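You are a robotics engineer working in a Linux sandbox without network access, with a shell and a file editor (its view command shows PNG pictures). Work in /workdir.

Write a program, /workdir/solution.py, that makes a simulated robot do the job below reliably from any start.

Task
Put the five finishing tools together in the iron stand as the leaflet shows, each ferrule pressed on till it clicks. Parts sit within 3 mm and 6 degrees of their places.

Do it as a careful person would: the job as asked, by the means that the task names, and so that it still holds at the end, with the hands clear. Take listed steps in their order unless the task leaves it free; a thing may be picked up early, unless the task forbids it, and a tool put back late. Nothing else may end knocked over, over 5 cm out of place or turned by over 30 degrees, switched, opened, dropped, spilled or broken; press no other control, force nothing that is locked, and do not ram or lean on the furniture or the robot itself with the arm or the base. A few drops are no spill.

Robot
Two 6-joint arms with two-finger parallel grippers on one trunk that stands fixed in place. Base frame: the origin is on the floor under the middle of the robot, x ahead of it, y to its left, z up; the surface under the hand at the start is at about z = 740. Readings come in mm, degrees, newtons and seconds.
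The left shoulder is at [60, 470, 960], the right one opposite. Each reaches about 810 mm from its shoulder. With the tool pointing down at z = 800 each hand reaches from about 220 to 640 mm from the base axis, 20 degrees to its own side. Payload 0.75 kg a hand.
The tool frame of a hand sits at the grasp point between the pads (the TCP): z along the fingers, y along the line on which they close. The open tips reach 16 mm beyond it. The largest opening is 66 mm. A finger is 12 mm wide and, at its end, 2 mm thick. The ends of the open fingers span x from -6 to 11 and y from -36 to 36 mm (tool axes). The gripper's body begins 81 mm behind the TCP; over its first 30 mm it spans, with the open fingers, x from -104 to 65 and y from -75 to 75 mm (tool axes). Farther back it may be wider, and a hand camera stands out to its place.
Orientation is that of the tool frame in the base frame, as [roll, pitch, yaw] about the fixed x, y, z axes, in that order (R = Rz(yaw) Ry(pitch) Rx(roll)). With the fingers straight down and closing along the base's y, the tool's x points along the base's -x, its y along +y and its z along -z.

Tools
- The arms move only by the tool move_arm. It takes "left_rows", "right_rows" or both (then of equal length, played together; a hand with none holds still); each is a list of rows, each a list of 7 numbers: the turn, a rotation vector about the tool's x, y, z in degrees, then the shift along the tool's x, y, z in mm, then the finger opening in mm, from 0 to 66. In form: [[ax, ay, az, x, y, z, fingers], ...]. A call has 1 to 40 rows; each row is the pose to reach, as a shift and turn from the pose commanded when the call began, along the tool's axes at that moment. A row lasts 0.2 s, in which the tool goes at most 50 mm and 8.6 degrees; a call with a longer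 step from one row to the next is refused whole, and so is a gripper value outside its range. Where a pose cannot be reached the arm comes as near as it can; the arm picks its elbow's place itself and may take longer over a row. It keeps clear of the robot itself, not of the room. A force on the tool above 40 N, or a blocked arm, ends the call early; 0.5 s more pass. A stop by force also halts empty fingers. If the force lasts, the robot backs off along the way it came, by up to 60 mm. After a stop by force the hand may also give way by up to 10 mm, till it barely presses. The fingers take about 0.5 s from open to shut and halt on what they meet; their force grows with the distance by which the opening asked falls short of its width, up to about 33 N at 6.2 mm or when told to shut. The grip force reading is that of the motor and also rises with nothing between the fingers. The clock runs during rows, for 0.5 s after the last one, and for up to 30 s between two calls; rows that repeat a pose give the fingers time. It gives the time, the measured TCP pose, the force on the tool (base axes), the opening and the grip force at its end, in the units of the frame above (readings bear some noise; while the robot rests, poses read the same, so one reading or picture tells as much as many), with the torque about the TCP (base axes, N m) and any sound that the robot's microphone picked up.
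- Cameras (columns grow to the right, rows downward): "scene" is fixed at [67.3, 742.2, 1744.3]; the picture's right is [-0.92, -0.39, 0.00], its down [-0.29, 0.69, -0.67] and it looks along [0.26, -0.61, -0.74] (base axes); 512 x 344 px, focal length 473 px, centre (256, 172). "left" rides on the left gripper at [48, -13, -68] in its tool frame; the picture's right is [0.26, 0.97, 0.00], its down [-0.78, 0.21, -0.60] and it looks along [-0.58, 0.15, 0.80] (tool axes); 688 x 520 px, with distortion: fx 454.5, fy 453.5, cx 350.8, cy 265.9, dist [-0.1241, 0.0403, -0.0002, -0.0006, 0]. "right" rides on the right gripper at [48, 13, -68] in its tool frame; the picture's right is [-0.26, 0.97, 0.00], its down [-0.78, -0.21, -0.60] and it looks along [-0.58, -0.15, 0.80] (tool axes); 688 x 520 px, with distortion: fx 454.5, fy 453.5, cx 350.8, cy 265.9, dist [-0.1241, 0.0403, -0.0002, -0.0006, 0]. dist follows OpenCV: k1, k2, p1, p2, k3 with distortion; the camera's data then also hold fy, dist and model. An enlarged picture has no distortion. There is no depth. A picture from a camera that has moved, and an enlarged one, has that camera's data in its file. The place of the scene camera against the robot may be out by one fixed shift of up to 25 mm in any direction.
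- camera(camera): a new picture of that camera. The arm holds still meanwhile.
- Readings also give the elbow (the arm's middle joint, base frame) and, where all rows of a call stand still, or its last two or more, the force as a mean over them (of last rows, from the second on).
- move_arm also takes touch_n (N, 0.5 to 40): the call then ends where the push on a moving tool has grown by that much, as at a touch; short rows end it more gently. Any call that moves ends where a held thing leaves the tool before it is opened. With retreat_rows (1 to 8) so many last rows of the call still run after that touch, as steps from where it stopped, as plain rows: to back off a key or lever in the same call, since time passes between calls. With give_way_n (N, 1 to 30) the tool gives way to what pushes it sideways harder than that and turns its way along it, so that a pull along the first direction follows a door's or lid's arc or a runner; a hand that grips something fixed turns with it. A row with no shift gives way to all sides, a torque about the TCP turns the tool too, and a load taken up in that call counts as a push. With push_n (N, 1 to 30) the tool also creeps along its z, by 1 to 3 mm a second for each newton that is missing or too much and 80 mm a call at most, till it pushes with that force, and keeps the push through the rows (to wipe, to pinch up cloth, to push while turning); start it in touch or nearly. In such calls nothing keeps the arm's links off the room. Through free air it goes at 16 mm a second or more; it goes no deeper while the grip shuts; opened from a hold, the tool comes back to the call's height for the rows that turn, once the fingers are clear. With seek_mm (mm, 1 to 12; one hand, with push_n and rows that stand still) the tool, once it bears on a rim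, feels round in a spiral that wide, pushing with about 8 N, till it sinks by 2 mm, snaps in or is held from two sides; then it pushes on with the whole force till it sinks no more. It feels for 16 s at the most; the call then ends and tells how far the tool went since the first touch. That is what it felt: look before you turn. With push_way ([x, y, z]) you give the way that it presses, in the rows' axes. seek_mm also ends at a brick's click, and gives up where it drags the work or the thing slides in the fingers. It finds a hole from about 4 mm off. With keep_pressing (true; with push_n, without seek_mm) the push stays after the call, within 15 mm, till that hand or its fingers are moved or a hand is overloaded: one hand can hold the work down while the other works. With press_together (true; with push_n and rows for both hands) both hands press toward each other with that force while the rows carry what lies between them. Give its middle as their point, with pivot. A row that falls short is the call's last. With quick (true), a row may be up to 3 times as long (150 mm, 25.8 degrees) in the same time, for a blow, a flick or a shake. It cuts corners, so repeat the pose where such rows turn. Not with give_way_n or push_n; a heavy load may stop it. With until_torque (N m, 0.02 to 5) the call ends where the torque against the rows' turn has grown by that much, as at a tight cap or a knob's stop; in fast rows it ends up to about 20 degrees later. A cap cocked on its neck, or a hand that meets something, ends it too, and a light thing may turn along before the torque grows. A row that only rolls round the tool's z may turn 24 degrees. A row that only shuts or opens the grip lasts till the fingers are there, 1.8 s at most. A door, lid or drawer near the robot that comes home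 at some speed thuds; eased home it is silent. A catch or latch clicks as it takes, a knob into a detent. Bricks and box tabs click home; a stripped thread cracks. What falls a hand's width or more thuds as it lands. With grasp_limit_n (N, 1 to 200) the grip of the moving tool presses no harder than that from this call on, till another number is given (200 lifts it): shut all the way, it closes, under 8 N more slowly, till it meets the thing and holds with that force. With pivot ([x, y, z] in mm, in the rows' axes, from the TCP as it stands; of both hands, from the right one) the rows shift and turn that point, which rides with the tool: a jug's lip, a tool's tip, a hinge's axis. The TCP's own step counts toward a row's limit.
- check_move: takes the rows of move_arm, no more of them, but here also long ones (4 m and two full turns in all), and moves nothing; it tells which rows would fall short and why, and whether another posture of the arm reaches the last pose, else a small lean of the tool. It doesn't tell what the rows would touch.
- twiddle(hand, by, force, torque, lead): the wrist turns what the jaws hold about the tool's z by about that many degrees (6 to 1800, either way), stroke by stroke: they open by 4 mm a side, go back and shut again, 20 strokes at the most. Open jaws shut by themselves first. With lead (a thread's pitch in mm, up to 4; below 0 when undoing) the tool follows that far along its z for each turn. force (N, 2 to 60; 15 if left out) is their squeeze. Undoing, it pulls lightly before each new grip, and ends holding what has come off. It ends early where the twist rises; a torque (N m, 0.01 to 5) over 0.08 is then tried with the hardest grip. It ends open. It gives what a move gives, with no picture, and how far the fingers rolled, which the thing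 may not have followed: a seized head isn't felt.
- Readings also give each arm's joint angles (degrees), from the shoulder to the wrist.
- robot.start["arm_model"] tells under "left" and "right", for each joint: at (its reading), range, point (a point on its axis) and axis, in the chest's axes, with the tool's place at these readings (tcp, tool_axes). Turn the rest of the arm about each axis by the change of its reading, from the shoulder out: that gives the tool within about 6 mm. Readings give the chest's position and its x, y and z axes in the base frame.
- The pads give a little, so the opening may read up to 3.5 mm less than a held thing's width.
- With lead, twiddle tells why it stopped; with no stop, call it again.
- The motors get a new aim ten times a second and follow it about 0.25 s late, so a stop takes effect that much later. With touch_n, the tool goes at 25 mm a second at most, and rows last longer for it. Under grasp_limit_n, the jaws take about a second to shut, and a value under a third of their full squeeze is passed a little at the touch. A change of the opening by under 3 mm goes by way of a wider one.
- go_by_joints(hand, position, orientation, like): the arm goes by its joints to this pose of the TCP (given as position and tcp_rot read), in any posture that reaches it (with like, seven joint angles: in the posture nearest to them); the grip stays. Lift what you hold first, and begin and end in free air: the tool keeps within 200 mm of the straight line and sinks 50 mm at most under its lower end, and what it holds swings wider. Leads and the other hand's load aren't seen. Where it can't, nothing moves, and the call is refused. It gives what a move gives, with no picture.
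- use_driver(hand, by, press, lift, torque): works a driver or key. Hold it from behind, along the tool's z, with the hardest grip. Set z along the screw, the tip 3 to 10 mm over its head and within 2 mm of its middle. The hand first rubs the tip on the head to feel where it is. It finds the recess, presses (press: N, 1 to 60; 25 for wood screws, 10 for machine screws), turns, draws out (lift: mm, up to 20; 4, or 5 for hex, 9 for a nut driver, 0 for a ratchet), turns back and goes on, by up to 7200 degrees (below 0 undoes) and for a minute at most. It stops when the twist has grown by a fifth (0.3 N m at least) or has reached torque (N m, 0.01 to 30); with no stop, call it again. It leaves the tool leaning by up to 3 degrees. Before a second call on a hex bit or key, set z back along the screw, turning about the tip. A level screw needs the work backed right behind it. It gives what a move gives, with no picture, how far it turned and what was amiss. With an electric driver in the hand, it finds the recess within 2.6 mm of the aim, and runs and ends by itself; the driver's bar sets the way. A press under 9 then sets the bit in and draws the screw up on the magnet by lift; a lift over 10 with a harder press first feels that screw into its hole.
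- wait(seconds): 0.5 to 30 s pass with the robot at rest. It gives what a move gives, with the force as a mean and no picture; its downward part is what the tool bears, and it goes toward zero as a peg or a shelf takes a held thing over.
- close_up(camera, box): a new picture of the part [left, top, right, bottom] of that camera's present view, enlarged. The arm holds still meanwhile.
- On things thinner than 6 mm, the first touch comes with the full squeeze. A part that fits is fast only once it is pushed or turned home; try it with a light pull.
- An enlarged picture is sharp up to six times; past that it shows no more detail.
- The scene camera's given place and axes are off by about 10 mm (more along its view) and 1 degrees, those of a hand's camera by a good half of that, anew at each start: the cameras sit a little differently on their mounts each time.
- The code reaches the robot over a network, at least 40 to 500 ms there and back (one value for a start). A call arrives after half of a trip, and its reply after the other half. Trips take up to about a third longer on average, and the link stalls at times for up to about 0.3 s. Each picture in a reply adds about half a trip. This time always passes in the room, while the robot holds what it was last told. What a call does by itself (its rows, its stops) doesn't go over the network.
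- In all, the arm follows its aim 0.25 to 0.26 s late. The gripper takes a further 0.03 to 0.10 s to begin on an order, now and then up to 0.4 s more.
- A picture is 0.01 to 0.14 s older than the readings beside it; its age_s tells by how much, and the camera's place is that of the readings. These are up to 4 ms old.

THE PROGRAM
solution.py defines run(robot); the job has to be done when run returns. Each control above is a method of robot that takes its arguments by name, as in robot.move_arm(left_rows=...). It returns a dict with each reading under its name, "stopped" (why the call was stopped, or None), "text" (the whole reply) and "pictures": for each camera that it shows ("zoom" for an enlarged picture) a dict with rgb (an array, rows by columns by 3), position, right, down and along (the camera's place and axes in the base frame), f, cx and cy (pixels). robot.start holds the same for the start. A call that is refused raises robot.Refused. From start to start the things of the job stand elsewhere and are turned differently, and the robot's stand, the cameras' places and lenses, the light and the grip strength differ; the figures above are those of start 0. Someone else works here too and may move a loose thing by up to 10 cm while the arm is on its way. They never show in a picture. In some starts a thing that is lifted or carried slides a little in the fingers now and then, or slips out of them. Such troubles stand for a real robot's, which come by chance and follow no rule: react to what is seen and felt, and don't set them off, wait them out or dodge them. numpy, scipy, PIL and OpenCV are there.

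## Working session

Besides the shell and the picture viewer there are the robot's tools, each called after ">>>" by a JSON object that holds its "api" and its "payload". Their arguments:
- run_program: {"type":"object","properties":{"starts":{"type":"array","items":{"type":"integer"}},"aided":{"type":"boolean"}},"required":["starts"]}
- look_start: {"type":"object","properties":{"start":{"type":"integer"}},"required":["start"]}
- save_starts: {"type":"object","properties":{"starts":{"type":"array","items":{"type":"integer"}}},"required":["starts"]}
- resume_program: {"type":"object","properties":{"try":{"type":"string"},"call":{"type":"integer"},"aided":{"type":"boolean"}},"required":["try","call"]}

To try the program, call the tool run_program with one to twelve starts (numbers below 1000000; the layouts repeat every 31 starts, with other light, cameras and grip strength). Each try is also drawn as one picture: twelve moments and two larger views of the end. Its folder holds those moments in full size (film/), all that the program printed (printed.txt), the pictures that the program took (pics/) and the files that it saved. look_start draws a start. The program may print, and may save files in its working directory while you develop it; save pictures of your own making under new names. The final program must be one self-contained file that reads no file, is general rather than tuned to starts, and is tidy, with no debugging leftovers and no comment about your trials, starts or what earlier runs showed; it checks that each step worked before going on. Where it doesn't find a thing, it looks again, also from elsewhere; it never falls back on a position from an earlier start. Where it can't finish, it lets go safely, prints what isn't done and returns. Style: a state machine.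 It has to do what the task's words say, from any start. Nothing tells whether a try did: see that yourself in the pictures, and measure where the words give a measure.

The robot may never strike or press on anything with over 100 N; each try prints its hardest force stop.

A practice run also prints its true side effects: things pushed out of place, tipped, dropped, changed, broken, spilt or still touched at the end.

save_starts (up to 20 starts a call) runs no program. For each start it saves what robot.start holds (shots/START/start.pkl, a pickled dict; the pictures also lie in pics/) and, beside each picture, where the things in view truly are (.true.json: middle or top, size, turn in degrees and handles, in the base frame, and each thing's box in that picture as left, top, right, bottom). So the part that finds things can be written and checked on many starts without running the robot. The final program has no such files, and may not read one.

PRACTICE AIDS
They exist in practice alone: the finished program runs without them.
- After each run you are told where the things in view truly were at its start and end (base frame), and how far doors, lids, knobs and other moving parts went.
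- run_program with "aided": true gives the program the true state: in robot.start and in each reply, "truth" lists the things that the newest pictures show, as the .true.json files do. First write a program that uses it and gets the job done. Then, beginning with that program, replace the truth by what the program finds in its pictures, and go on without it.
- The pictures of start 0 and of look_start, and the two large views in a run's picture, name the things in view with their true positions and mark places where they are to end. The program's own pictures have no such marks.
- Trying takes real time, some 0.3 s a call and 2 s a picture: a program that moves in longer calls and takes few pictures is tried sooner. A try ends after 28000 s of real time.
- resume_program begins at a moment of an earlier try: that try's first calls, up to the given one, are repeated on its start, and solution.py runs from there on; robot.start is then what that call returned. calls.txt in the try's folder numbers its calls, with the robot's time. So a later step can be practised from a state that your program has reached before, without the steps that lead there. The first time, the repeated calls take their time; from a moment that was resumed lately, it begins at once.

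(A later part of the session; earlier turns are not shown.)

```bash
cd /workdir; cat src/h_find.py
```

```text
# ---------------------------------------------------------------------------------------------------------------------
# Finding things that are not known yet
# ---------------------------------------------------------------------------------------------------------------------

COLOURS = [colour for colour, _ in TOOLS]
MAP_CORNER, MAP_SIZE = np.array([60.0, -480.0]), (780, 1100)      # 1 mm cells, rows along x
LEVELS = np.array([9, 14, 19, 24, 29, 35, 55, 77, 87, 91, 101, 119, 132, 200])
PLATFORM = 175                                                      # the robot's own platform reaches to this x
WORK_AREA = np.array([[175, -400], [800, 540]])


def in_work_area(points):
    return ((points[..., :2] > WORK_AREA[0]) & (points[..., :2] < WORK_AREA[1])).all(-1)


def explained(shot, grow):
    """The mask of the fingers and of all known things."""
    return np.any([shot.silhouette(thing, grow) for thing in shot.poses if shot.may_show(thing)], axis=0)


def rings(shot, height, radii, mask, least):
    """The centres of level rings of some radii at a height, the clearest first."""
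    corners = shot.on_level(shot.picture.size * np.array([[0, 0], [0, 1], [1, 0], [1, 1]]), height)[:, :2]
    low, high = np.maximum(corners.min(0), WORK_AREA[0]), np.minimum(corners.max(0), WORK_AREA[1])
    if (high - low).min() < 30:
        return []
    x, y = np.meshgrid(*map(np.arange, low, high))
    points = np.dstack([x, y, x * 0 + TABLE + height])
    pixels = shot.pixels(points)
    valid = shot.in_view(points) & (sample(mask.view(np.uint8), pixels) > 0)
    field = edge_field(sample(shot.picture.halved(0).tone, pixels)) * valid[..., None]
    offsets = np.stack(np.meshgrid(*[np.arange(-15.0, 16)] * 2), -1).reshape(-1, 2)
    band = sum(np.exp(-(norm(offsets) - radius) ** 2 / 1.2) for radius in radii)
    kernel = (doubled(unit(offsets)) * (band / band.sum())[:, None]).reshape(31, 31, 2)
    score = sum(cv2.filter2D(field[..., k].astype(np.float32), -1, kernel[..., k]) for k in (0, 1))
    peaks = (score > least) & (score == cv2.dilate(score, np.ones((13, 13))))
    return points[peaks][np.argsort(-score[peaks])[:8]]


def blobs(shot, mask, least, most):
    """The patches of a mask whose area lies between two values (square mm), each as its pixels."""
    count, labels, stats, _ = cv2.connectedComponentsWithStats(cv2.morphologyEx(
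        mask.view(np.uint8), cv2.MORPH_CLOSE, np.ones((5, 5))))
    for k in np.flatnonzero(stats[1:, cv2.CC_STAT_AREA] > least) + 1:
        pixels = np.argwhere(labels == k)[:, ::-1]
        middle = shot.on_level(pixels.mean(0), 10)
        if least < len(pixels) / shot.scale(middle) ** 2 < most and in_work_area(middle):
            yield pixels


def best_fit(fits):
    return max(filter(None, fits), key=lambda fit: fit.agreement, default=None)


def try_poses(shot, kind, poses, give, count=2):
    """The best fit of a kind from a few of many rough poses; give is how far off they may be, in mm."""
    scored = [(shot.roughly(kind.shape, T), k) for k, T in enumerate(poses)] if len(poses) > count else None
    chosen = [poses[k] for _, k in sorted(scored, reverse=True)[:count]] if scored else poses
    things = [Thing(kind, T) for T in chosen]
    return best_fit(shot.fit(thing, relative_doubt(shot.hand, thing) + thing.freedom * give ** 2 + spread(0.1, 0.1),
                             pinned=True) for thing in things)


def find_stand(shot):
    holes = rings(shot, STAND_HEIGHT - 1, [12.4], ~explained(shot, 2), 0.4)
    pairs = [(a, b) for a, b in itertools.combinations(holes, 2) if abs(norm(b - a) - 50) < 5]
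    poses = [pose(rz(heading(b - a)), (*a[:2], TABLE)) @ pose(None, (-x, 0, 0))
             for a, b in pairs[:3] for x in SOCKETS[:-1]]
    fit = try_poses(shot, STAND, poses, 3, 3)
    if fit and fit.agreement > 0.6 and fit.shown > 0.55 and fit.shares["dark"] > 0.6:
        beyond = apply(fit.pose, [(x, y, STAND_HEIGHT) for x in (-150, 150) for y in (-15, 0, 15)])
        ends = [end[shot.in_view(end) & ~shot.hidden(end, [shot.fingers])] for end in (beyond[:3], beyond[3:])]
        rims = apply(fit.pose, [(x, 0, STAND_HEIGHT) for x in (-120, 120)])
        if any(len(end) > 1 and shot.shares(shot.pixels(end))["dark"] == 0 and shot.in_view(rim)
               and shot.shares(shot.pixels(rim[None]))["dark"] for end, rim in zip(ends, rims)):
            yield fit


def lacquers(fit):
    return {colour: fit.shares[colour] * (0.5 if colour == "white" else 1) for colour in COLOURS}


def find_standing_handles(shot):
    wood = cv2.dilate((shot.painted("wood") & ~explained(shot, 2)).view(np.uint8), np.ones((7, 7))).view(bool)
    for top in rings(shot, HANDLE_LENGTH, [7.5, 3.4], wood, 0.3) if wood.any() else ():
        fit = try_poses(shot, HANDLE, [pose(None, (*top[:2], TABLE))], 1.5)
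        if fit and fit.agreement > 0.58 and fit.whole > 0.5 and max(lacquers(fit).values()) > 0.13:
            yield fit


def steel(fit):
    return sum(fit.shares[name] for name in ("white", "table", "dark", "other")) > 0.85 and fit.shares["white"] > 0.12


def on_bare_table(shot, fit, share):
    """Whether the table shows round so much of a fit."""
    around = apply(fit.pose, fit.kind.shape.middle) + level(circle(fit.kind.shape.radius + 4), 0)
    around = around[shot.in_view(around) & ~shot.hidden(around, shot.poses)]
    return shot.shares(shot.pixels(around))["table"] > share


def find_standing_ferrules(shot):
    for top in rings(shot, 13.5, [9.85, 7.7], ~explained(shot, 2), 0.27):
        fit = try_poses(shot, FERRULE, [pose(None, (*top[:2], TABLE))], 1.5)
        if fit and fit.agreement > 0.55 and fit.whole > 0.7 and steel(fit) and on_bare_table(shot, fit, 0.4):
            yield fit


def placed(shot, pixels, rests, shape, step):
    """Each of some rests, turned every so many degrees and set where a patch of the picture shows."""
    turned = [spin(2, turn) @ rest for rest in rests for turn in np.arange(0, 360, step) * DEG]
    spots = [shot.on_level((pixels.min(0) + pixels.max(0) + 2 * pixels.mean(0)) / 4, apply(T, shape.middle)[2] - TABLE)
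             for T in turned]
    return [shifted(T, (*spot[:2], 0)) for T, spot in zip(turned, spots)]


def find_heads(shot, kinds, leaning):
    for pixels in (patch for names in (["yellow", "wood"], ["yellow"])
                   for patch in blobs(shot, shot.painted(*names) & ~explained(shot, 2), 200, 1700)):
        around = cv2.convexHull(pixels)[:, 0] * 1.3 - 0.3 * pixels.mean(0)
        if shot.shares(around)["table"] < 0.2 or shot.shares(pixels)["yellow"] < 0.15:
            continue
        fits = [try_poses(shot, kind, placed(shot, pixels, kind.rests, kind.shape, 15), 3, 1 + (kind.fold == 0))
                for kind in kinds]
        if leaning and max((fit.agreement for fit in fits if fit), default=0) < 0.6:
            for kind in leaning:
                rolls = np.arange(0, 360 / kind.fold, 30) * DEG if kind.fold else [0]
                rests = [resting(kind.shape, ry(tilt * DEG) @ rz(roll)) for tilt in range(30, 131, 20) for roll in rolls]
                fits.append(try_poses(shot, kind, placed(shot, pixels, rests, kind.shape, 20), 6, 4))
        fit = best_fit(fits)
        if fit and fit.agreement > 0.55 and fit.whole > 0.7 and fit.shares["yellow"] + fit.shares["wood"] > 0.5:
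            if shot.misfit(fit.kind.shape, fit.pose) < 0.14:
                yield fit


def find_lying_handles(shot, colours):
    for colour in colours:
        for pixels in blobs(shot, shot.painted(colour, "wood") & ~explained(shot, 2), 700, 3500):
            fit = try_poses(shot, HANDLE, placed(shot, pixels, HANDLE.rests[1:], HANDLE.shape, 8), 3)
            if fit and fit.agreement > 0.6 and fit.whole > 0.6 and fit.shares[colour] > 0.4:
                yield fit


def find_lying_ferrules(shot):
    for pixels in blobs(shot, shot.painted("white", "dark", "other") & ~explained(shot, 2), 50, 700):
        fit = try_poses(shot, FERRULE, placed(shot, pixels, FERRULE.rests[1:], FERRULE.shape, 20)[:9], 3, 3)
        if fit and fit.agreement > 0.55 and fit.whole > 0.7 and steel(fit) and on_bare_table(shot, fit, 0.5):
            yield fit


class Chart:
    """What else stands on the table, carved from pictures: low clutter, and the leaflets and the wall at the back."""

    def __init__(self, shots=()):
        self.clutter = np.full(MAP_SIZE, 101, np.uint8)
        paper = np.broadcast_to(np.arange(MAP_SIZE[0])[:, None] + MAP_CORNER[0] > 570, MAP_SIZE)
        if shots:
            self.clutter, paper = self.carve(shots)
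        self.clutter[:int(PLATFORM - MAP_CORNER[0])] = 101
        self.wall = sum(sign * cv2.distanceTransform(side.astype(np.uint8), cv2.DIST_L2, 5)
                        for sign, side in ((1, ~paper), (-1, paper)))

    @staticmethod
    def carve(shots):
        views = []
        for shot in shots:
            shot.hand.q, q = shot.q, shot.hand.q
            shot.settle()
            table = cv2.morphologyEx(shot.painted("table").view(np.uint8), cv2.MORPH_OPEN, np.ones((3, 3)))
            marks = np.where(table, 1, np.where(shot.painted("white"), 6, 2)) * ~explained(shot, 4)
            views.append((shot, marks.astype(np.uint8)))
            shot.hand.q = q

        def marks_at(points):
            result = np.zeros(len(points), np.uint8)
            for shot, marks in views:
                some = np.flatnonzero(shot.in_view(points))
                result[some] |= sample(marks, shot.pixels(points[some]), cv2.INTER_NEAREST)
            return result

        cells = np.stack(np.mgrid[0.5:MAP_SIZE[0]:2, 0.5:MAP_SIZE[1]:2], -1) + MAP_CORNER
        ground = marks_at(level(cells.reshape(-1, 2), TABLE + 2)).reshape(cells.shape[:2])
        solid = cv2.morphologyEx((ground % 4 == 2).view(np.uint8), cv2.MORPH_OPEN, np.ones((3, 3))).view(bool)
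        heights = np.zeros(solid.shape, np.uint8)
        for top in LEVELS[LEVELS < 30]:
            heights[solid] = top
            solid[solid] = marks_at(level(cells[solid], TABLE + top)) % 2 == 0
        white = cv2.morphologyEx((ground == 6).view(np.uint8), cv2.MORPH_CLOSE, np.ones((3, 3)))
        white = cv2.morphologyEx(white, cv2.MORPH_OPEN, np.ones((5, 41))).view(bool)
        behind_table = np.cumsum(ground % 2, 0) > 20
        paper = np.logical_or.accumulate(white & behind_table & (cells[..., 0] > 520), 0)
        return [layer.repeat(2, 0).repeat(2, 1) for layer in (heights, paper)]


# ---------------------------------------------------------------------------------------------------------------------
# The world: all that the pictures have told
# ---------------------------------------------------------------------------------------------------------------------

class World:
    def __init__(self, robot):
        self.robot = robot
        self.belief = Belief()
        self.hands = [Hand(robot, side, self.belief) for side in SHOULDERS]
        self.things = []
        self.label_evidence = 0.0
        self.chart = Chart()

    def all(self, kind, colour=None):
        return [thing for thing in self.things if thing.kind is kind and colour in (None, thing.colour)]

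    @property
    def stand(self):
        return next(iter(self.all(STAND)), None)

    def forget(self, thing):
        self.things.remove(thing)
        self.belief.remove(thing)

    def put(self, thing, T, give, holder=None, bearer=None):
        """Notes that a thing has been taken up, set down or fitted, at a pose that may be off by so many mm."""
        thing.holder, thing.bearer = holder, bearer
        thing.local = inv(holder.tool()) @ T if holder else T
        thing.misses = 0
        self.belief.reset(thing, thing.freedom * give ** 2)

    def anchor(self):
        """From now on the stand counts as the fixed point, and all else is in doubt against it."""
        self.belief.update(lambda: (np.zeros(6), self.stand.rows(self.belief)), np.linalg.inv(spread(0.02, 0.01)))

    def digest(self, hand, data):
        """Brings the belief up to date with a picture."""
        shot = Shot(hand, data, self.things)
        hand.note_view(shot.q)
        shot.settle()
        if hand.finger_views < 3 and not hand.load:
            hand.finger_views += bool(self.track(shot, shot.fingers))
        order = sorted(self.things, key=lambda thing: (thing.misses, thing.hits < 2, -thing.kind.shape.radius))
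        shot.fits = {thing: self.track(shot, thing) for thing in order if shot.may_show(thing)}
        for thing in order:
            if thing.misses >= min(thing.hits, 2) and not (thing.holder or thing.bearer or thing.kind is STAND):
                self.forget(thing)
        shot.settle()
        if shot.fits.get(self.stand):
            self.read_label(shot)
        return shot

    def track(self, shot, thing):
        """Finds a known thing in a picture, where it was or near it."""
        doubt = 2 * relative_doubt(shot.hand, thing) + spread(0.15, 0.15)
        for give in (0.3, 3.5) if thing is not shot.fingers else (0,):
            fit = shot.fit(thing, doubt + slack_of(thing) * give ** 2, 2)
            if not fit or fit.count < 25 or fit.shown < 0.2:
                return None
            if fit.agreement > (0.5 if fit.shown > 0.4 else 0.6):
                self.absorb(shot, thing, fit)
                return fit
        thing.misses += fit.whole > 0.6 and fit.count > 50 and fit.agreement < 0.42
        return None

    def absorb(self, shot, thing, fit):
        """Updates the belief by a fit. What is too surprising is put down to the thing having given."""
        gives = [0, 0.2, 0.5, 1.2, 3, 7] if thing in self.things else [0]
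        surprises = [fit.surprise(shot.hand, thing, slack_of(thing) * give ** 2) for give in gives]
        k = next(k for k, surprise in enumerate(surprises) if surprise < max(18, surprises[-1] + 10))
        if gives[k]:
            self.belief.loosen(thing, thing.freedom * gives[k] ** 2)
        self.belief.update(fit.observer(shot.hand, thing), fit.information / max(surprises[k] / 12, 1))
        thing.hits, thing.misses = thing.hits + 1, 0
        if thing.kind is HANDLE:
            thing.likeness = {colour: thing.likeness.get(colour, 0) + share for colour, share in lacquers(fit).items()}
            thing.colour = max(thing.likeness, key=thing.likeness.get)
        shot.settle()

    def read_label(self, shot):
        """Turns the stand's frame so that the label is where it belongs."""
        stand = self.stand
        for sign, T in ((1, stand.pose), (-1, stand.pose @ spin(2, np.pi))):
            points = apply(T, LABEL)
            facing = -unit(shot.eye - points.mean(0)) @ T[:3, 1]
            points = points[shot.in_view(points) & ~shot.hidden(points, shot.screens(stand, T))]
            if facing * shot.scale(T[:3, 3]) > 0.35 and len(points) > 15:
                light = sample(shot.picture.tone, shot.pixels(points)).mean(-1)
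                beside = apply(T, LABEL + [44, 0, 0])
                beside = beside[shot.in_view(beside) & ~shot.hidden(beside, shot.screens(stand, T))]
                if len(beside) > 10:
                    contrast = np.median(light) - np.median(sample(shot.picture.tone, shot.pixels(beside)).mean(-1))
                    self.label_evidence += sign * np.clip(contrast / 25 - 1, -1, 1)
        if self.label_evidence < 0:
            stand.local, self.label_evidence = stand.local @ spin(2, np.pi), -self.label_evidence

    def identify(self, shot, head):
        """Weighs which motif a head bears, and takes the likeliest."""
        T, fits = head.pose, {}
        for kind in HEADS.values():
            rolls = [T @ spin(2, roll) for roll in np.arange(0, 360 / (kind.fold or 360), 12) * DEG]
            options = sorted(rolls, key=lambda option: -shot.roughly(kind.shape, option))[:2]
            if not head.holder and not head.bearer:
                rests = [spin(2, heading(T[:3, 2])) @ rest for rest in kind.rests if abs(rest[2, 2] - T[2, 2]) < 0.3]
                options = options[:2 - len(rests)] + [
                    shifted(rest, (apply(T, 30 * UP) - apply(rest, 30 * UP)) * [1, 1, 0]) for rest in rests]
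            doubt = relative_doubt(shot.hand, head) + spread(1.2, 4)
            fits[kind] = best_fit(shot.fit(Thing(kind, option), doubt, instead=head) for option in options)
        if all(fits.values()) and min(fit.shown for fit in fits.values()) > 0.45:
            for kind, fit in fits.items():
                likeness = fit.agreement - 2 * shot.misfit(kind.shape, fit.pose, instead=head)
                head.likeness[kind] = head.likeness.get(kind, 0) + likeness * min(shot.scale(head.middle), 6)
            best = max(head.likeness, key=head.likeness.get)
            head.close_looks += 1
            if best is not head.kind:
                head.kind, head.local = best, head.local @ inv(T) @ fits[best].expected
                self.belief.loosen(head, spread(1.2, 4))
                self.absorb(shot, head, fits[best])
            return fits

    def discover(self, shot, thorough=False):
        """Adds what a picture shows beyond the known things."""
        colours = [colour for colour in COLOURS if not self.all(HANDLE, colour)]
        heads = [kind for kind in HEADS.values() if not self.all(kind)]
        finders = [find_stand(shot) if not self.stand else (), find_standing_handles(shot),
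                   find_lying_handles(shot, colours) if thorough else (),
                   find_heads(shot, HEADS.values(), heads if thorough else []), find_standing_ferrules(shot),
                   find_lying_ferrules(shot) if thorough and len(self.all(FERRULE)) < 5 else ()]
        for fit in itertools.chain(*finders):
            thing = Thing(fit.kind, fit.expected)
            if all(norm(other.middle - thing.middle) > 9 for other in self.things):
                self.things.append(thing)
                self.belief.add(thing, thing.freedom * 5 ** 2 + spread((60, 60, 0), (0, 0, 10)))
                self.absorb(shot, thing, fit)
```

```bash
cd /workdir; cat src/i_plan.py
```

```text
# ---------------------------------------------------------------------------------------------------------------------
# Planning: free room, postures, grasps and paths
# ---------------------------------------------------------------------------------------------------------------------

PARKED = np.array([0, -15, 105, 0, 90, 0]) * DEG
BACK_OFF = 55.0
RELAY_COST = 5.0


def cell_of(spots):
    cells = np.clip((spots - MAP_CORNER + 0.5).astype(int), 0, np.array(MAP_SIZE) - 1)
    return cells[..., 0] * MAP_SIZE[1] + cells[..., 1]


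class Obstacles:
    """The table, the leaning leaflets behind it and everything on it, as upright prisms."""

    def __init__(self, things, chart):
        self.wall = chart.wall
        heights = np.zeros(MAP_SIZE, np.uint8)
        pieces = [apply(thing.pose, piece) for thing in things for piece in thing.kind.shape.pieces]
        for piece in sorted(pieces, key=lambda piece: piece[:, 2].max()):
            outline = cv2.convexHull(np.round((piece[:, :2] - MAP_CORNER)[:, ::-1] * 8).astype(np.int32))
            top = LEVELS[np.searchsorted(LEVELS[:-1], piece[:, 2].max() - TABLE - 0.7)]
            cv2.fillConvexPoly(heights, outline, int(top), cv2.LINE_8, 3)
        heights = np.maximum(heights, chart.clutter)
        self.levels = np.intersect1d(LEVELS, np.flatnonzero(np.bincount(heights.ravel()))).astype(np.float32)
        self.gaps = np.zeros((heights.size, len(self.levels)), np.uint8)
        for k, top in enumerate(self.levels):
            distance = cv2.distanceTransform((heights < top).view(np.uint8), cv2.DIST_L2, 5)
            self.gaps[:, k] = np.minimum(distance * 3, 255).ravel()

    def distance(self, points):
        height = points[..., 2] - TABLE
        result = 0.97 * self.wall.ravel()[cell_of(points[..., :2] - height[..., None] * [0.24, 0])].astype(float)
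        low = height < self.levels.max(initial=-100) + 80
        if low.any():
            aside = self.gaps[cell_of(points[low][:, :2])] / np.float32(3)
            above = height[low][:, None].astype(np.float32) - self.levels
            outside = np.sqrt((aside ** 2 + np.maximum(above, 0) ** 2).min(1))
            inside = np.where(aside == 0, above, 0).min(1)
            result[low] = np.minimum(result[low], np.where(inside < 0, inside, outside))
        return result

    def room(self, tools, balls):
        """How much room is left round balls (x, y, z, radius) that ride with the tool, at each tool pose."""
        return (self.distance(apply(tools, balls[:, :3])) - balls[:, 3]).min(-1)


def headroom(tools, balls):
    """The same for the table."""
    return (tools[..., 2, :3] @ balls[:, :3].T + tools[..., 2, 3:] - balls[:, 3]).min(-1) - TABLE


def load_balls(kind, local):
    """Balls that enclose a part held at a pose in the tool's frame."""
    corners = kind.shape.corners
    points = corners[np.unique(np.round(corners / 4), axis=0, return_index=True)[1]]
    middle = np.linspace(corners[:, 2].min(), corners[:, 2].max(), 9)[1:-1]
    radius = kind.width / 2
    return np.r_[np.c_[apply(local, points), np.zeros(len(points))],
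                 np.c_[apply(local, middle[:, None] * UP), np.full(len(middle), radius)]]


def strain(q):
    """The cost of postures near a joint's limit, near full stretch or near a straight wrist."""
    inside = np.minimum(q - LOWEST, HIGHEST - q) / DEG
    cost = (np.maximum(0, 1 - inside / [15, 7, 30, 25, 25, 15]) ** 2).sum(-1) * 3 + 0.15 * abs(q[..., 3])
    return np.where((inside > 2).all(-1), cost, np.inf)


def backed(tools, distance):
    return tools @ pose(None, (0, 0, -distance))


def reach_cost(hand, obstacles, tools, width, least):
    """The cost of gripping at each tool pose: posture and room, there and on the way in."""
    low = headroom(tools, gripper_balls(width - 1))
    cost = np.where(low > -1.3, strain(hand.joints(tools)) + 2 * np.exp(-np.maximum(low, -2) / 1.2), np.inf)
    able = np.isfinite(cost)
    others = [strain(hand.joints(T)) for T in (backed(tools[able], BACK_OFF), shifted(tools[able], 35 * UP))]
    cost[able] += 0.2 * sum(others)
    room = np.full(cost.shape, np.inf)
    balls = gripper_balls(width + 6)
    for distance in (0, 10, 22, 37, BACK_OFF):
        able = np.isfinite(cost) & (room > least)
        room[able] = np.minimum(room[able], obstacles.room(backed(tools[able], distance), balls) + 0.01 * distance)
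    return np.where(room > least, cost + 6 * np.exp(-np.maximum(room, least) / 1.5), np.inf)


def gripping_cost(hand, obstacles, tools, width, least):
    """As reach_cost, for fingers that point downward; closing out of level costs extra."""
    able = (tools[..., 2, 2] < -0.05) & (abs(tools[..., 2, 1]) < 0.72)
    cost = np.full(able.shape, np.inf)
    cost[able] = reach_cost(hand, obstacles, tools[able], width, least) + 10 * tools[able][:, 2, 1] ** 2
    return cost


def alike(kind, T):
    """The poses that look like T, turned about the part's axis."""
    return T @ spin(2, HEADINGS[::len(HEADINGS) // kind.fold if kind.fold else 1])


def blindness(hand, kind, grasps):
    """The cost of a camera that looks across the part's axis, since it judges distance worse than direction."""
    sight = unit(apply(grasps, PINCH) - apply(grasps, hand.mount[:3, 3]))
    return 0.0 if kind is HANDLE else 2.5 * (1 - sight[..., 2] ** 2)


def fitting_costs(hand, obstacles, kind, goal):
    """The cost of fitting a part with each of its listed grasps, at the best of the turns that look alike."""
    cost = gripping_cost(hand, obstacles, goal @ kind.grasps, kind.width, 0.5) + blindness(hand, kind, kind.grasps)
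    step = len(HEADINGS) // kind.fold if kind.fold else 1
    return np.min([np.roll(cost, k, -1) for k in range(0, len(HEADINGS), step)], axis=0)


class Pick:
    """The best of many random grasps of a part, counting what it then costs to fit it or to set it down again."""

    def __init__(self, hands, obstacles, kind, T, fits, relay_cost, least=0.5, count=3000):
        self.cost, self.hand = np.inf, None
        chance = np.random.default_rng(count)
        for hand, fit in zip(hands, fits):
            radial = heading(T[:3, 3] - hand.base[:3, 3])
            tilt, side = chance.uniform(0, 1.25, count), chance.normal(radial, 0.8, count)
            way = (spin(2, side) @ spin(1, np.pi - tilt))[:, :3, 2] @ T[:3, :3]
            lean, around = np.arccos(-way[:, 2]), np.arctan2(way[:, 1], way[:, 0])
            flip = chance.integers(0, 2, count)
            cant = chance.choice([0, 0, 0.3, 0.7], count) * chance.uniform(-1, 1, count)
            grasps = kind.grasp(lean, flip * np.pi + cant, around)
            askew = abs(grasps[:, 2, 1])
            able = (lean > kind.lean_range[0]) & (lean < kind.lean_range[1]) & (askew < kind.most_askew)
            row = abs(lean[:, None] - kind.leans).argmin(1)
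            onward = fit[row, flip, np.round(around / HEADINGS[1]).astype(int)] + 25 * abs(cant)
            onward[abs(lean - kind.leans[row]) > 4 * DEG] = np.inf
            onward = np.minimum(onward, relay_cost + 3 * abs(lean - kind.natural_lean))
            cost = np.full(count, np.inf)
            for low, high in ((-1, 0.01), (0.01, 0.25), (0.25, 1)):
                some = able & (askew > low) & (askew <= high) & (onward + 10 * askew < cost.min())
                cost[some] = gripping_cost(hand, obstacles, T @ grasps[some], kind.width + 14 * max(low, 0), least)
                cost[some] += onward[some] + 10 * askew[some]
            best = cost.argmin()
            if cost[best] < self.cost:
                self.cost, self.hand, self.grasp, self.askew = cost[best], hand, grasps[best], askew[best]


def cheapest(cost, count):
    """A mask of the few lowest finite costs."""
    return np.isfinite(cost) & (cost <= np.partition(cost.ravel(), count - 1)[count - 1])


def free_spots(obstacles, count):
    """Places on the table, within reach of the hands, with room round them."""
    spots = np.array([(x, y) for x in range(260, 500, 15) for y in range(-240, 300, 15)], float)
    room = obstacles.gaps[cell_of(spots), 0] / 3
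    score = np.minimum(room, 60) - 0.03 * abs(spots[:, 1]) - 0.02 * abs(spots[:, 0] - 350)
    for _ in range(count):
        spot = spots[score.argmax()]
        if score.max() > 20:
            yield spot
        score[norm(spots - spot) < 70] = 0


def resting_costs(hand, obstacles, kind, rests, grasps):
    """The cost of each grasp at each pose on the table, for each of the turns that look alike."""
    turns = alike(kind, np.eye(4))
    tools = rests[:, None, None] @ turns[:, None] @ grasps
    skew = abs(tools[..., 2, 1]) + (tools[..., 2, 2] > -0.2)
    able = skew < skew.min(1, keepdims=True) + 0.1
    able[:, np.arange(len(turns)) % 3 > 0] &= len(turns) < len(HEADINGS) or kind.name in HEADS
    cost = np.full(able.shape, np.inf)
    cost[able] = gripping_cost(hand, obstacles, tools[able], kind.width, 1.0)
    return cost


def plan_relay(hands, hand, now, later, kind, grasp, fits):
    """Where to set a held part down, so that a hand can fit it later: the cost, and the part's pose."""
    head = kind.name in HEADS
    rests = np.array([spin(2, turn, (*spot, 0)) @ rest for spot in free_spots(now, 8)
                      for rest in kind.rests[:-1] for turn in (HEADINGS[::3] if head else [0])]).reshape(-1, 4, 4)
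    down = resting_costs(hand, now, kind, rests, grasp[None])[..., 0]
    able = np.isfinite(down.min(1))
    if not able.any():
        return np.inf, None
    rests, down = rests[able], down[able]
    tools = kind.rests[0] @ alike(kind, np.eye(4))[:, None, None, None] @ kind.grasps
    skew = (abs(tools[..., 2, 1]) + (tools[..., 2, 2] > -0.2)).min(0)
    distinct = np.arange(len(HEADINGS)) < len(HEADINGS) // (kind.fold or len(HEADINGS))
    onward = np.full(len(rests), 20.0)
    for other, fit in zip(hands, fits):
        chosen = cheapest(np.where(distinct, fit + 10 * skew ** 2, np.inf), 6)
        cost = resting_costs(other, later, kind, rests, kind.grasps[chosen]).min(1) + fit[chosen]
        onward = np.minimum(onward, cost.min(1, initial=np.inf))
    best = (down.min(1) + onward).argmin()
    return down[best].min() + onward[best], alike(kind, rests[best])[down[best].argmin()]


def plan_view(hand, obstacles, point, distance, toward, opening=OPEN):
    """A posture from which the camera sees a point between the fingers, about along a direction; and its cost."""
    tilt, side, roll = np.meshgrid(np.arange(-32, 81, 8) * DEG, np.arange(-75, 76, 25) * DEG, np.arange(-2, 3) * 0.7)
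    radial = heading(point - hand.base[:3, 3])
    tools = (spin(2, radial + side, point) @ spin(1, np.pi - tilt) @ spin(2, roll)).reshape(-1, 4, 4)
    eye = hand.mount[:3, 3]
    sight = unit(np.array([6, 0, 28]) - eye)
    tools = tools @ pose(None, -eye - distance * sight)
    q = hand.joints(tools)
    cost = 0.2 * strain(q) + 8 * (1 - tools[:, :3, :3] @ sight @ toward) + 0.1 * norm(q - hand.q)
    able = np.isfinite(cost)
    balls = gripper_balls(opening)
    room = np.minimum(obstacles.room(tools[able], balls), headroom(tools[able], balls))
    cost[able] += np.where(room > 15, 0, np.inf)
    best = np.where(np.isfinite(cost), cost, np.inf).argmin()
    return q[best], cost[best] if np.isfinite(cost[best]) else np.inf


def plan_path(hand, obstacles, goal, balls):
    """Joint waypoints to a posture, as low as leaves room; near its ends the path may be as tight as they are."""
    def room(q):
        tools = hand.frames(q)[-1]
        return np.minimum(obstacles.room(tools, balls), headroom(tools, balls)), tools[..., :3, 3]

    ends = np.array([hand.q, goal])
    end_room, end_points = room(ends)

    def shortfall(a, b):
        left, points = room(np.linspace(a, b, int(abs(b - a) @ [55, 55, 40, 20, 20, 10]) + 3))
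        wanted = (end_room - 2 + 0.12 * norm(points[:, None] - end_points)).min(1, initial=14)
        return max((wanted - left).max(), 0)

    def raised(q):
        T = hand.tool(q)
        inward = unit((hand.base - T)[:3, 3] * [1, 1, 0])
        steps = [(30, 0), (60, 0), (95, 0), (95, 50), (135, 0), (135, 60), (190, 60), (190, 140)]
        vias = [(up + back / 2, hand.joints(shifted(T, up * UP + back * inward))) for up, back in steps]
        return [(0, q, 0)] + [(cost, via, shortfall(q, via)) for cost, via in vias if within_limits(via)]

    pairs = sorted(itertools.product(raised(hand.q), raised(goal)), key=lambda pair: pair[0][0] + pair[1][0])
    best = (np.inf, None)
    for detour in (0, 0.3, 0.6, 1):
        for (_, a, short_a), (_, b, short_b) in pairs[::-4 if detour else 1]:
            if max(short_a, short_b) < best[0]:
                middle = (a + b) / 2
                middle[1:5] += detour * (PARKED - middle)[1:5]
                path = [a, middle, b] if detour else [a, b]
                short = max(short_a, short_b, *map(shortfall, path, path[1:]))
                best = min(best, (short, [*path, goal]), key=lambda option: option[0])
                if short == 0:
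                    return best[1]
    return best[1] if best[0] < 10 else None
```

```bash
cd /workdir; cat src/j_skill.py
```

```text
# ---------------------------------------------------------------------------------------------------------------------
# Skills: looking, travelling, picking up, setting down and fitting, with one hand at a time
# ---------------------------------------------------------------------------------------------------------------------

class Mishap(Exception):
    """Something went otherwise than planned, so the job takes stock anew."""


def tolerance(aside, height, tilt, turn):
    return np.array([aside, aside, height, tilt * DEG, tilt * DEG, turn * DEG])


ROUGH, FAIR = tolerance(1.6, 2, 2.5, 3), tolerance(0.9, 0.8, 1.8, 2.5)
CAPTURE = {HANDLE: 0.7, FERRULE: 0.28, **dict.fromkeys(HEADS.values(), 0.4)}       # how well a part is lined up (mm)
HOVER = 1.8


def squared(kind, tool, T):
    """The pose that a part at T takes when the fingers shut on it: centred between them, and square to them."""
    local = inv(tool) @ T
    axis = local[:3, 2]
    grip = local[:3, 3] + axis * np.clip((PINCH - local[:3, 3]) @ axis, 0, 2 * kind.shape.middle[2])
    return tool @ pose(turn_onto(axis, unit(axis * [1, 0, 1])), grip * [1, 0, 1]) @ pose(None, -grip) @ local


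class Worker:
    def __init__(self, robot):
        self.robot = robot
        self.world = World(robot)
        self.hands = self.world.hands
        self.hand = self.hands[0]
        self.lenses = {hand: Picture(robot.start["pictures"][hand.side]) for hand in self.hands}
        self.hint = None            # where something was last known to be before it went missing

    def obstacles(self, *without):
        return Obstacles([thing for thing in self.world.things if not thing.holder and thing not in without],
                         self.world.chart)

    # Looking

    def look(self, thorough=False):
        side = self.hand.side
        shot = self.world.digest(self.hand, self.robot.camera(camera=side)["pictures"][side])
        self.world.discover(shot, thorough)
        return shot

    def look_closely(self, point, radius):
        """Takes an enlarged picture of so many mm round a point, as far as that is in view."""
        lens = self.lenses[self.hand]
        point = apply(inv(self.hand.camera()), point)
        half = np.clip(radius * lens.focal[0] / max(point[2], 40) / lens.size[1], 0.09, 0.4) * lens.size
        middle = np.clip(lens.project(point), half, lens.size - half)
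        box = np.round(np.r_[middle - half, middle + half]).astype(int).tolist()
        return self.world.digest(self.hand, self.robot.close_up(camera=self.hand.side, box=box)["pictures"]["zoom"])

    def study(self, head):
        """Looks closely at a head to tell its motif. Tells whether it is still taken to be what it was."""
        kind = head.kind
        shot = self.look_closely(head.middle, 36)
        if head in self.world.things:
            self.world.identify(shot, head)
        return head in self.world.things and head.kind is kind

    def go_to_view(self, point, distance, toward=-UP):
        """Brings the camera of the handier hand to where it sees a point. Tells whether one could."""
        obstacles = self.obstacles()
        views = [(*plan_view(hand, obstacles, point, distance, unit(toward)), hand) for hand in self.hands]
        q, cost, hand = min(views, key=lambda view: view[1] + 1.0 * (view[2] is not self.hand))
        if np.isfinite(cost):
            self.use(hand)
            self.travel(q, OPEN)
        return np.isfinite(cost)

    # Moving

    def verify(self, done):
        """Raises a mishap where a move was stopped or the load is gone."""
        hand, load = self.hand, self.hand.load
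        lost = load and hand.width < 3
        if not done:
            hand.regain(10 * (hand.tool()[2, :3] if load else -UP))
        if lost or load and hand.width < 3:
            self.hint, hand.load = load.middle, None
            self.world.forget(load)
            raise Mishap("the part slipped out")
        if not done:
            raise Mishap("the move was stopped")

    def use(self, hand):
        if hand is not self.hand:
            self.travel(PARKED)
            self.hand = hand

    def travel(self, q, opening=None):
        hand = self.hand
        balls = gripper_balls(max(hand.width, opening or 0))
        if hand.load:
            balls = np.r_[balls, load_balls(hand.load.kind, hand.load.local)]
        path = plan_path(hand, self.obstacles(), q, balls) if within_limits(q) else None
        if path is None:
            raise Mishap("there is no way")
        legs = [[via] for via, before in zip(path, [hand.q, *path]) if norm(via - before) > 1e-6]
        if opening is not None and len(legs) > 1 and opening != hand.opening:
            self.verify(hand.follow(legs[:1]))
            legs = legs[1:]
        hand.opening = hand.opening if opening is None else opening
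        self.verify(hand.follow(legs))

    def glide(self, tool):
        """Goes straight to a tool pose near by."""
        start = self.hand.tool()
        path = self.hand.joints(np.array([nudged(start, gap(start, tool) * share) for share in (1 / 3, 2 / 3, 1)]))
        if not within_limits(path, -2 * DEG).all():
            raise Mishap("that is out of reach")
        self.verify(self.hand.follow([path], 12))

    def miss(self, tool, point):
        """The nudge about a point (tool frame) that would bring the tool to a pose."""
        return gap(self.hand.tool() @ pose(None, point), tool @ pose(None, point))

    def steer(self, tool, point, weights, tries):
        """Nudges the tool till its weighted miss of a pose is small. Tells whether it has become so."""
        hand = self.hand
        for _ in range(tries):
            error = weights @ self.miss(tool, point)
            if norm(error) < 1.35:
                return True
            self.verify(hand.nudge(cheapest_change(weights @ hand.motion(apply(hand.tool(), point)), error)))
        return norm(weights @ self.miss(tool, point)) < 1.35

    def approach(self, tool, point, way, stations):
        """Closes in on a tool pose along a direction, making good the miss at each of some distances short of it."""
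        for left in stations:
            via = shifted(tool, -way * left)
            if norm(self.miss(via, point)[:3]) > 7:
                self.glide(via)
            self.steer(via, point, np.diag(1 / (ROUGH if left else FAIR)), 4 if left else 8)

    def back_off(self):
        start = self.hand.tool()
        for distance in (7, 20, BACK_OFF):
            if within_limits(self.hand.joints(backed(start, distance))):
                self.glide(backed(start, distance))

    def rise(self, *heights):
        start = self.hand.tool()
        for height in heights:
            if within_limits(self.hand.joints(shifted(start, height * UP))):
                self.glide(shifted(start, height * UP))

    # Handling

    def widest(self, tool, part, narrowest):
        """As wide an opening as leaves room at a tool pose and on the way to it."""
        obstacles, way = self.obstacles(part), np.array([backed(tool, distance) for distance in (0, 10, 22, 37)])
        for opening in narrowest + np.array([12, 8, 4]):
            balls = gripper_balls(opening)
            if obstacles.room(way, balls).min() > 3 and headroom(tool, balls) > headroom(tool, gripper_balls(0)) - 1:
                return opening
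        return narrowest

    def grip(self, part, pick):
        """Goes to a part and shuts the fingers on it, having made sure that it is still there."""
        self.use(pick.hand)
        hand, kind, planned = self.hand, part.kind, part.pose @ pick.grasp
        opening = self.widest(planned, part, kind.width + 6 + 14 * pick.askew)
        self.travel(hand.joints(backed(planned, BACK_OFF)), opening)
        clear = (apply(inv(pick.grasp), kind.shape.corners)[:, 2].min() - 22).clip(-BACK_OFF, -8)
        for stations in ([], [-clear]):
            tool = part.pose @ pick.grasp
            self.approach(tool, PINCH, tool[:3, 2], stations)
            self.hint = part.middle
            seen = self.look().fits.get(part) or self.look_closely(part.middle, 45).fits.get(part)
            if not seen:
                part.misses += 1
                raise Mishap("the part is not to be seen")
            if kind.name in HEADS and not stations and not part.bearer and not self.study(part):
                raise Mishap("it is another head")
            drift = gap(planned, part.pose @ pick.grasp)
            if norm(drift[:3]) > 5 or norm(drift[3:]) > 7 * DEG:
                raise Mishap("the part has moved")
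        tool = part.pose @ pick.grasp
        tool = shifted(tool, UP * max(0, 0.3 - headroom(tool, gripper_balls(kind.width))))
        self.approach(tool, PINCH, tool[:3, 2], [left for left in (18, 5) if left < -clear - 4] + [0])
        self.verify(hand.set_fingers(0))
        if abs(hand.width + 1.5 - kind.width) > 3.5:
            self.verify(hand.set_fingers(opening))
            raise Mishap("the fingers missed the part")
        hand.load = part
        self.world.put(part, squared(kind, hand.tool(), part.pose), 1.5, holder=hand)

    def let_go(self, T, give, bearer=None):
        hand, part = self.hand, self.hand.load
        opening = self.widest(hand.tool(), part, part.kind.width + 6)
        hand.load = None
        self.world.put(part, T, give, bearer=bearer)
        self.hint = part.middle
        self.verify(hand.set_fingers(opening))
        self.back_off()

    def set_down(self, rest):
        hand, part = self.hand, self.hand.load
        tool = lambda: rest @ inv(part.local)
        self.travel(hand.joints(shifted(tool(), 22 * UP)))
        self.look()
        low = min(headroom(tool(), gripper_balls(hand.width)), 0)
        self.approach(shifted(tool(), -low * UP), apply(part.local, part.kind.shape.middle), -UP, (8, 2.5))
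        for _ in range(3):
            height = (part.middle - apply(rest, part.kind.shape.middle))[2]
            if height + low > -0.5 and self.press(shifted(tool(), -20 * UP), height + low + 1.5, FAIR) < 0.5:
                break
        self.let_go(shifted(rest, (part.middle - apply(rest, part.kind.shape.middle)) * [1, 1, 0]), 2.5)

    def press(self, tool, step, tolerances):
        """Pushes the held part down by a step, on the line to a tool pose. Tells how far it went."""
        hand, part = self.hand, self.hand.load
        tip, before = part.local[:3, 3], part.pose[2, 3]
        error = self.miss(tool, tip)
        axis = UP if part.pose[2, 2] < 0.9 else (tool @ part.local)[:3, 2]
        error[:3] -= axis * (error[:3] @ axis + step)
        J = hand.motion(part.pose[:3, 3])
        self.verify(hand.nudge(cheapest_change(J / tolerances[:, None], error / tolerances), False))
        return before - part.pose[2, 3]

    def enter(self, place):
        """Lines the held part up just over its place and dips it, time and again, till it goes in."""
        hand, part = self.hand, self.hand.load
        kind = part.kind
        tolerances = tolerance(CAPTURE[kind], 1.0, 1.2, 2 if kind.fold else 8)
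        mouth = lambda: place() @ pose(None, kind.depth * UP)
        tool = lambda aside=0 * UP: shifted(mouth(), aside) @ inv(part.local)
        depth = lambda: (mouth() - part.pose)[2, 3]
        self.travel(hand.joints(tool(20 * UP)))
        self.look()
        self.approach(tool(), part.local[:3, 3], -UP, (11, 5))
        for attempt in range(14):
            aside = CAPTURE[kind] * 1.3 * np.sqrt(max(attempt - 2, 0)) * rz(2.4 * attempt)[0]
            for _ in range(3):
                dip = hand.motion(part.pose[:3, 3])[:3, 1]          # the shoulder alone dips the most steadily
                weights = np.diag(1 / tolerances)
                weights[:2, 2] = -dip[:2] / dip[2] / tolerances[:2]
                over = aside + dip / dip[2] * HOVER
                if attempt or _:
                    self.steer(tool(over), part.local[:3, 3], weights, 12)
                self.look_at_joint(mouth)
                if norm(weights @ self.miss(tool(over), part.local[:3, 3])) < 2:
                    break
            self.verify(hand.nudge(np.eye(6)[1] * (depth() - 3.2) / dip[2], False))
            for _ in range(2):
                if depth() < 2.2:
                    self.press(tool(aside), 3, tolerances)
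            if depth() > 2.2:
                return
            self.verify(hand.nudge(np.eye(6)[1] * (depth() + HOVER + 1) / dip[2], False))
        raise Mishap("the part does not go in")

    def look_at_joint(self, mouth):
        part = self.hand.load
        shot = self.look_closely(mouth()[:3, 3] + UP * (6 if part.kind is FERRULE else 14),
                                 22 if part.kind is FERRULE else 40)
        return shot if shot.fits.get(part) else self.look()

    def push_home(self, place):
        """Pushes the held part down till it sits, and a ferrule till it has clicked."""
        hand, part = self.hand, self.hand.load
        tolerances = tolerance(0.6, 0.8, 1.2, 1.2 if part.kind.fold else 8)
        left = lambda: (part.pose - place())[2, 3]
        clicks, extra = hand.clicks, 0.0
        for _ in range(14):
            went = self.press(place() @ inv(part.local), min(max(left(), 0) + 2.5, 5) + extra, tolerances)
            if hand.clicks > clicks or part.kind is not FERRULE and left() < 1 and went < 0.7:
                break
            if went < 0.7:
                extra += 2
                if extra > 7:
                    break
        self.verify(hand.nudge(np.zeros(6), False))
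        return hand.clicks > clicks
```

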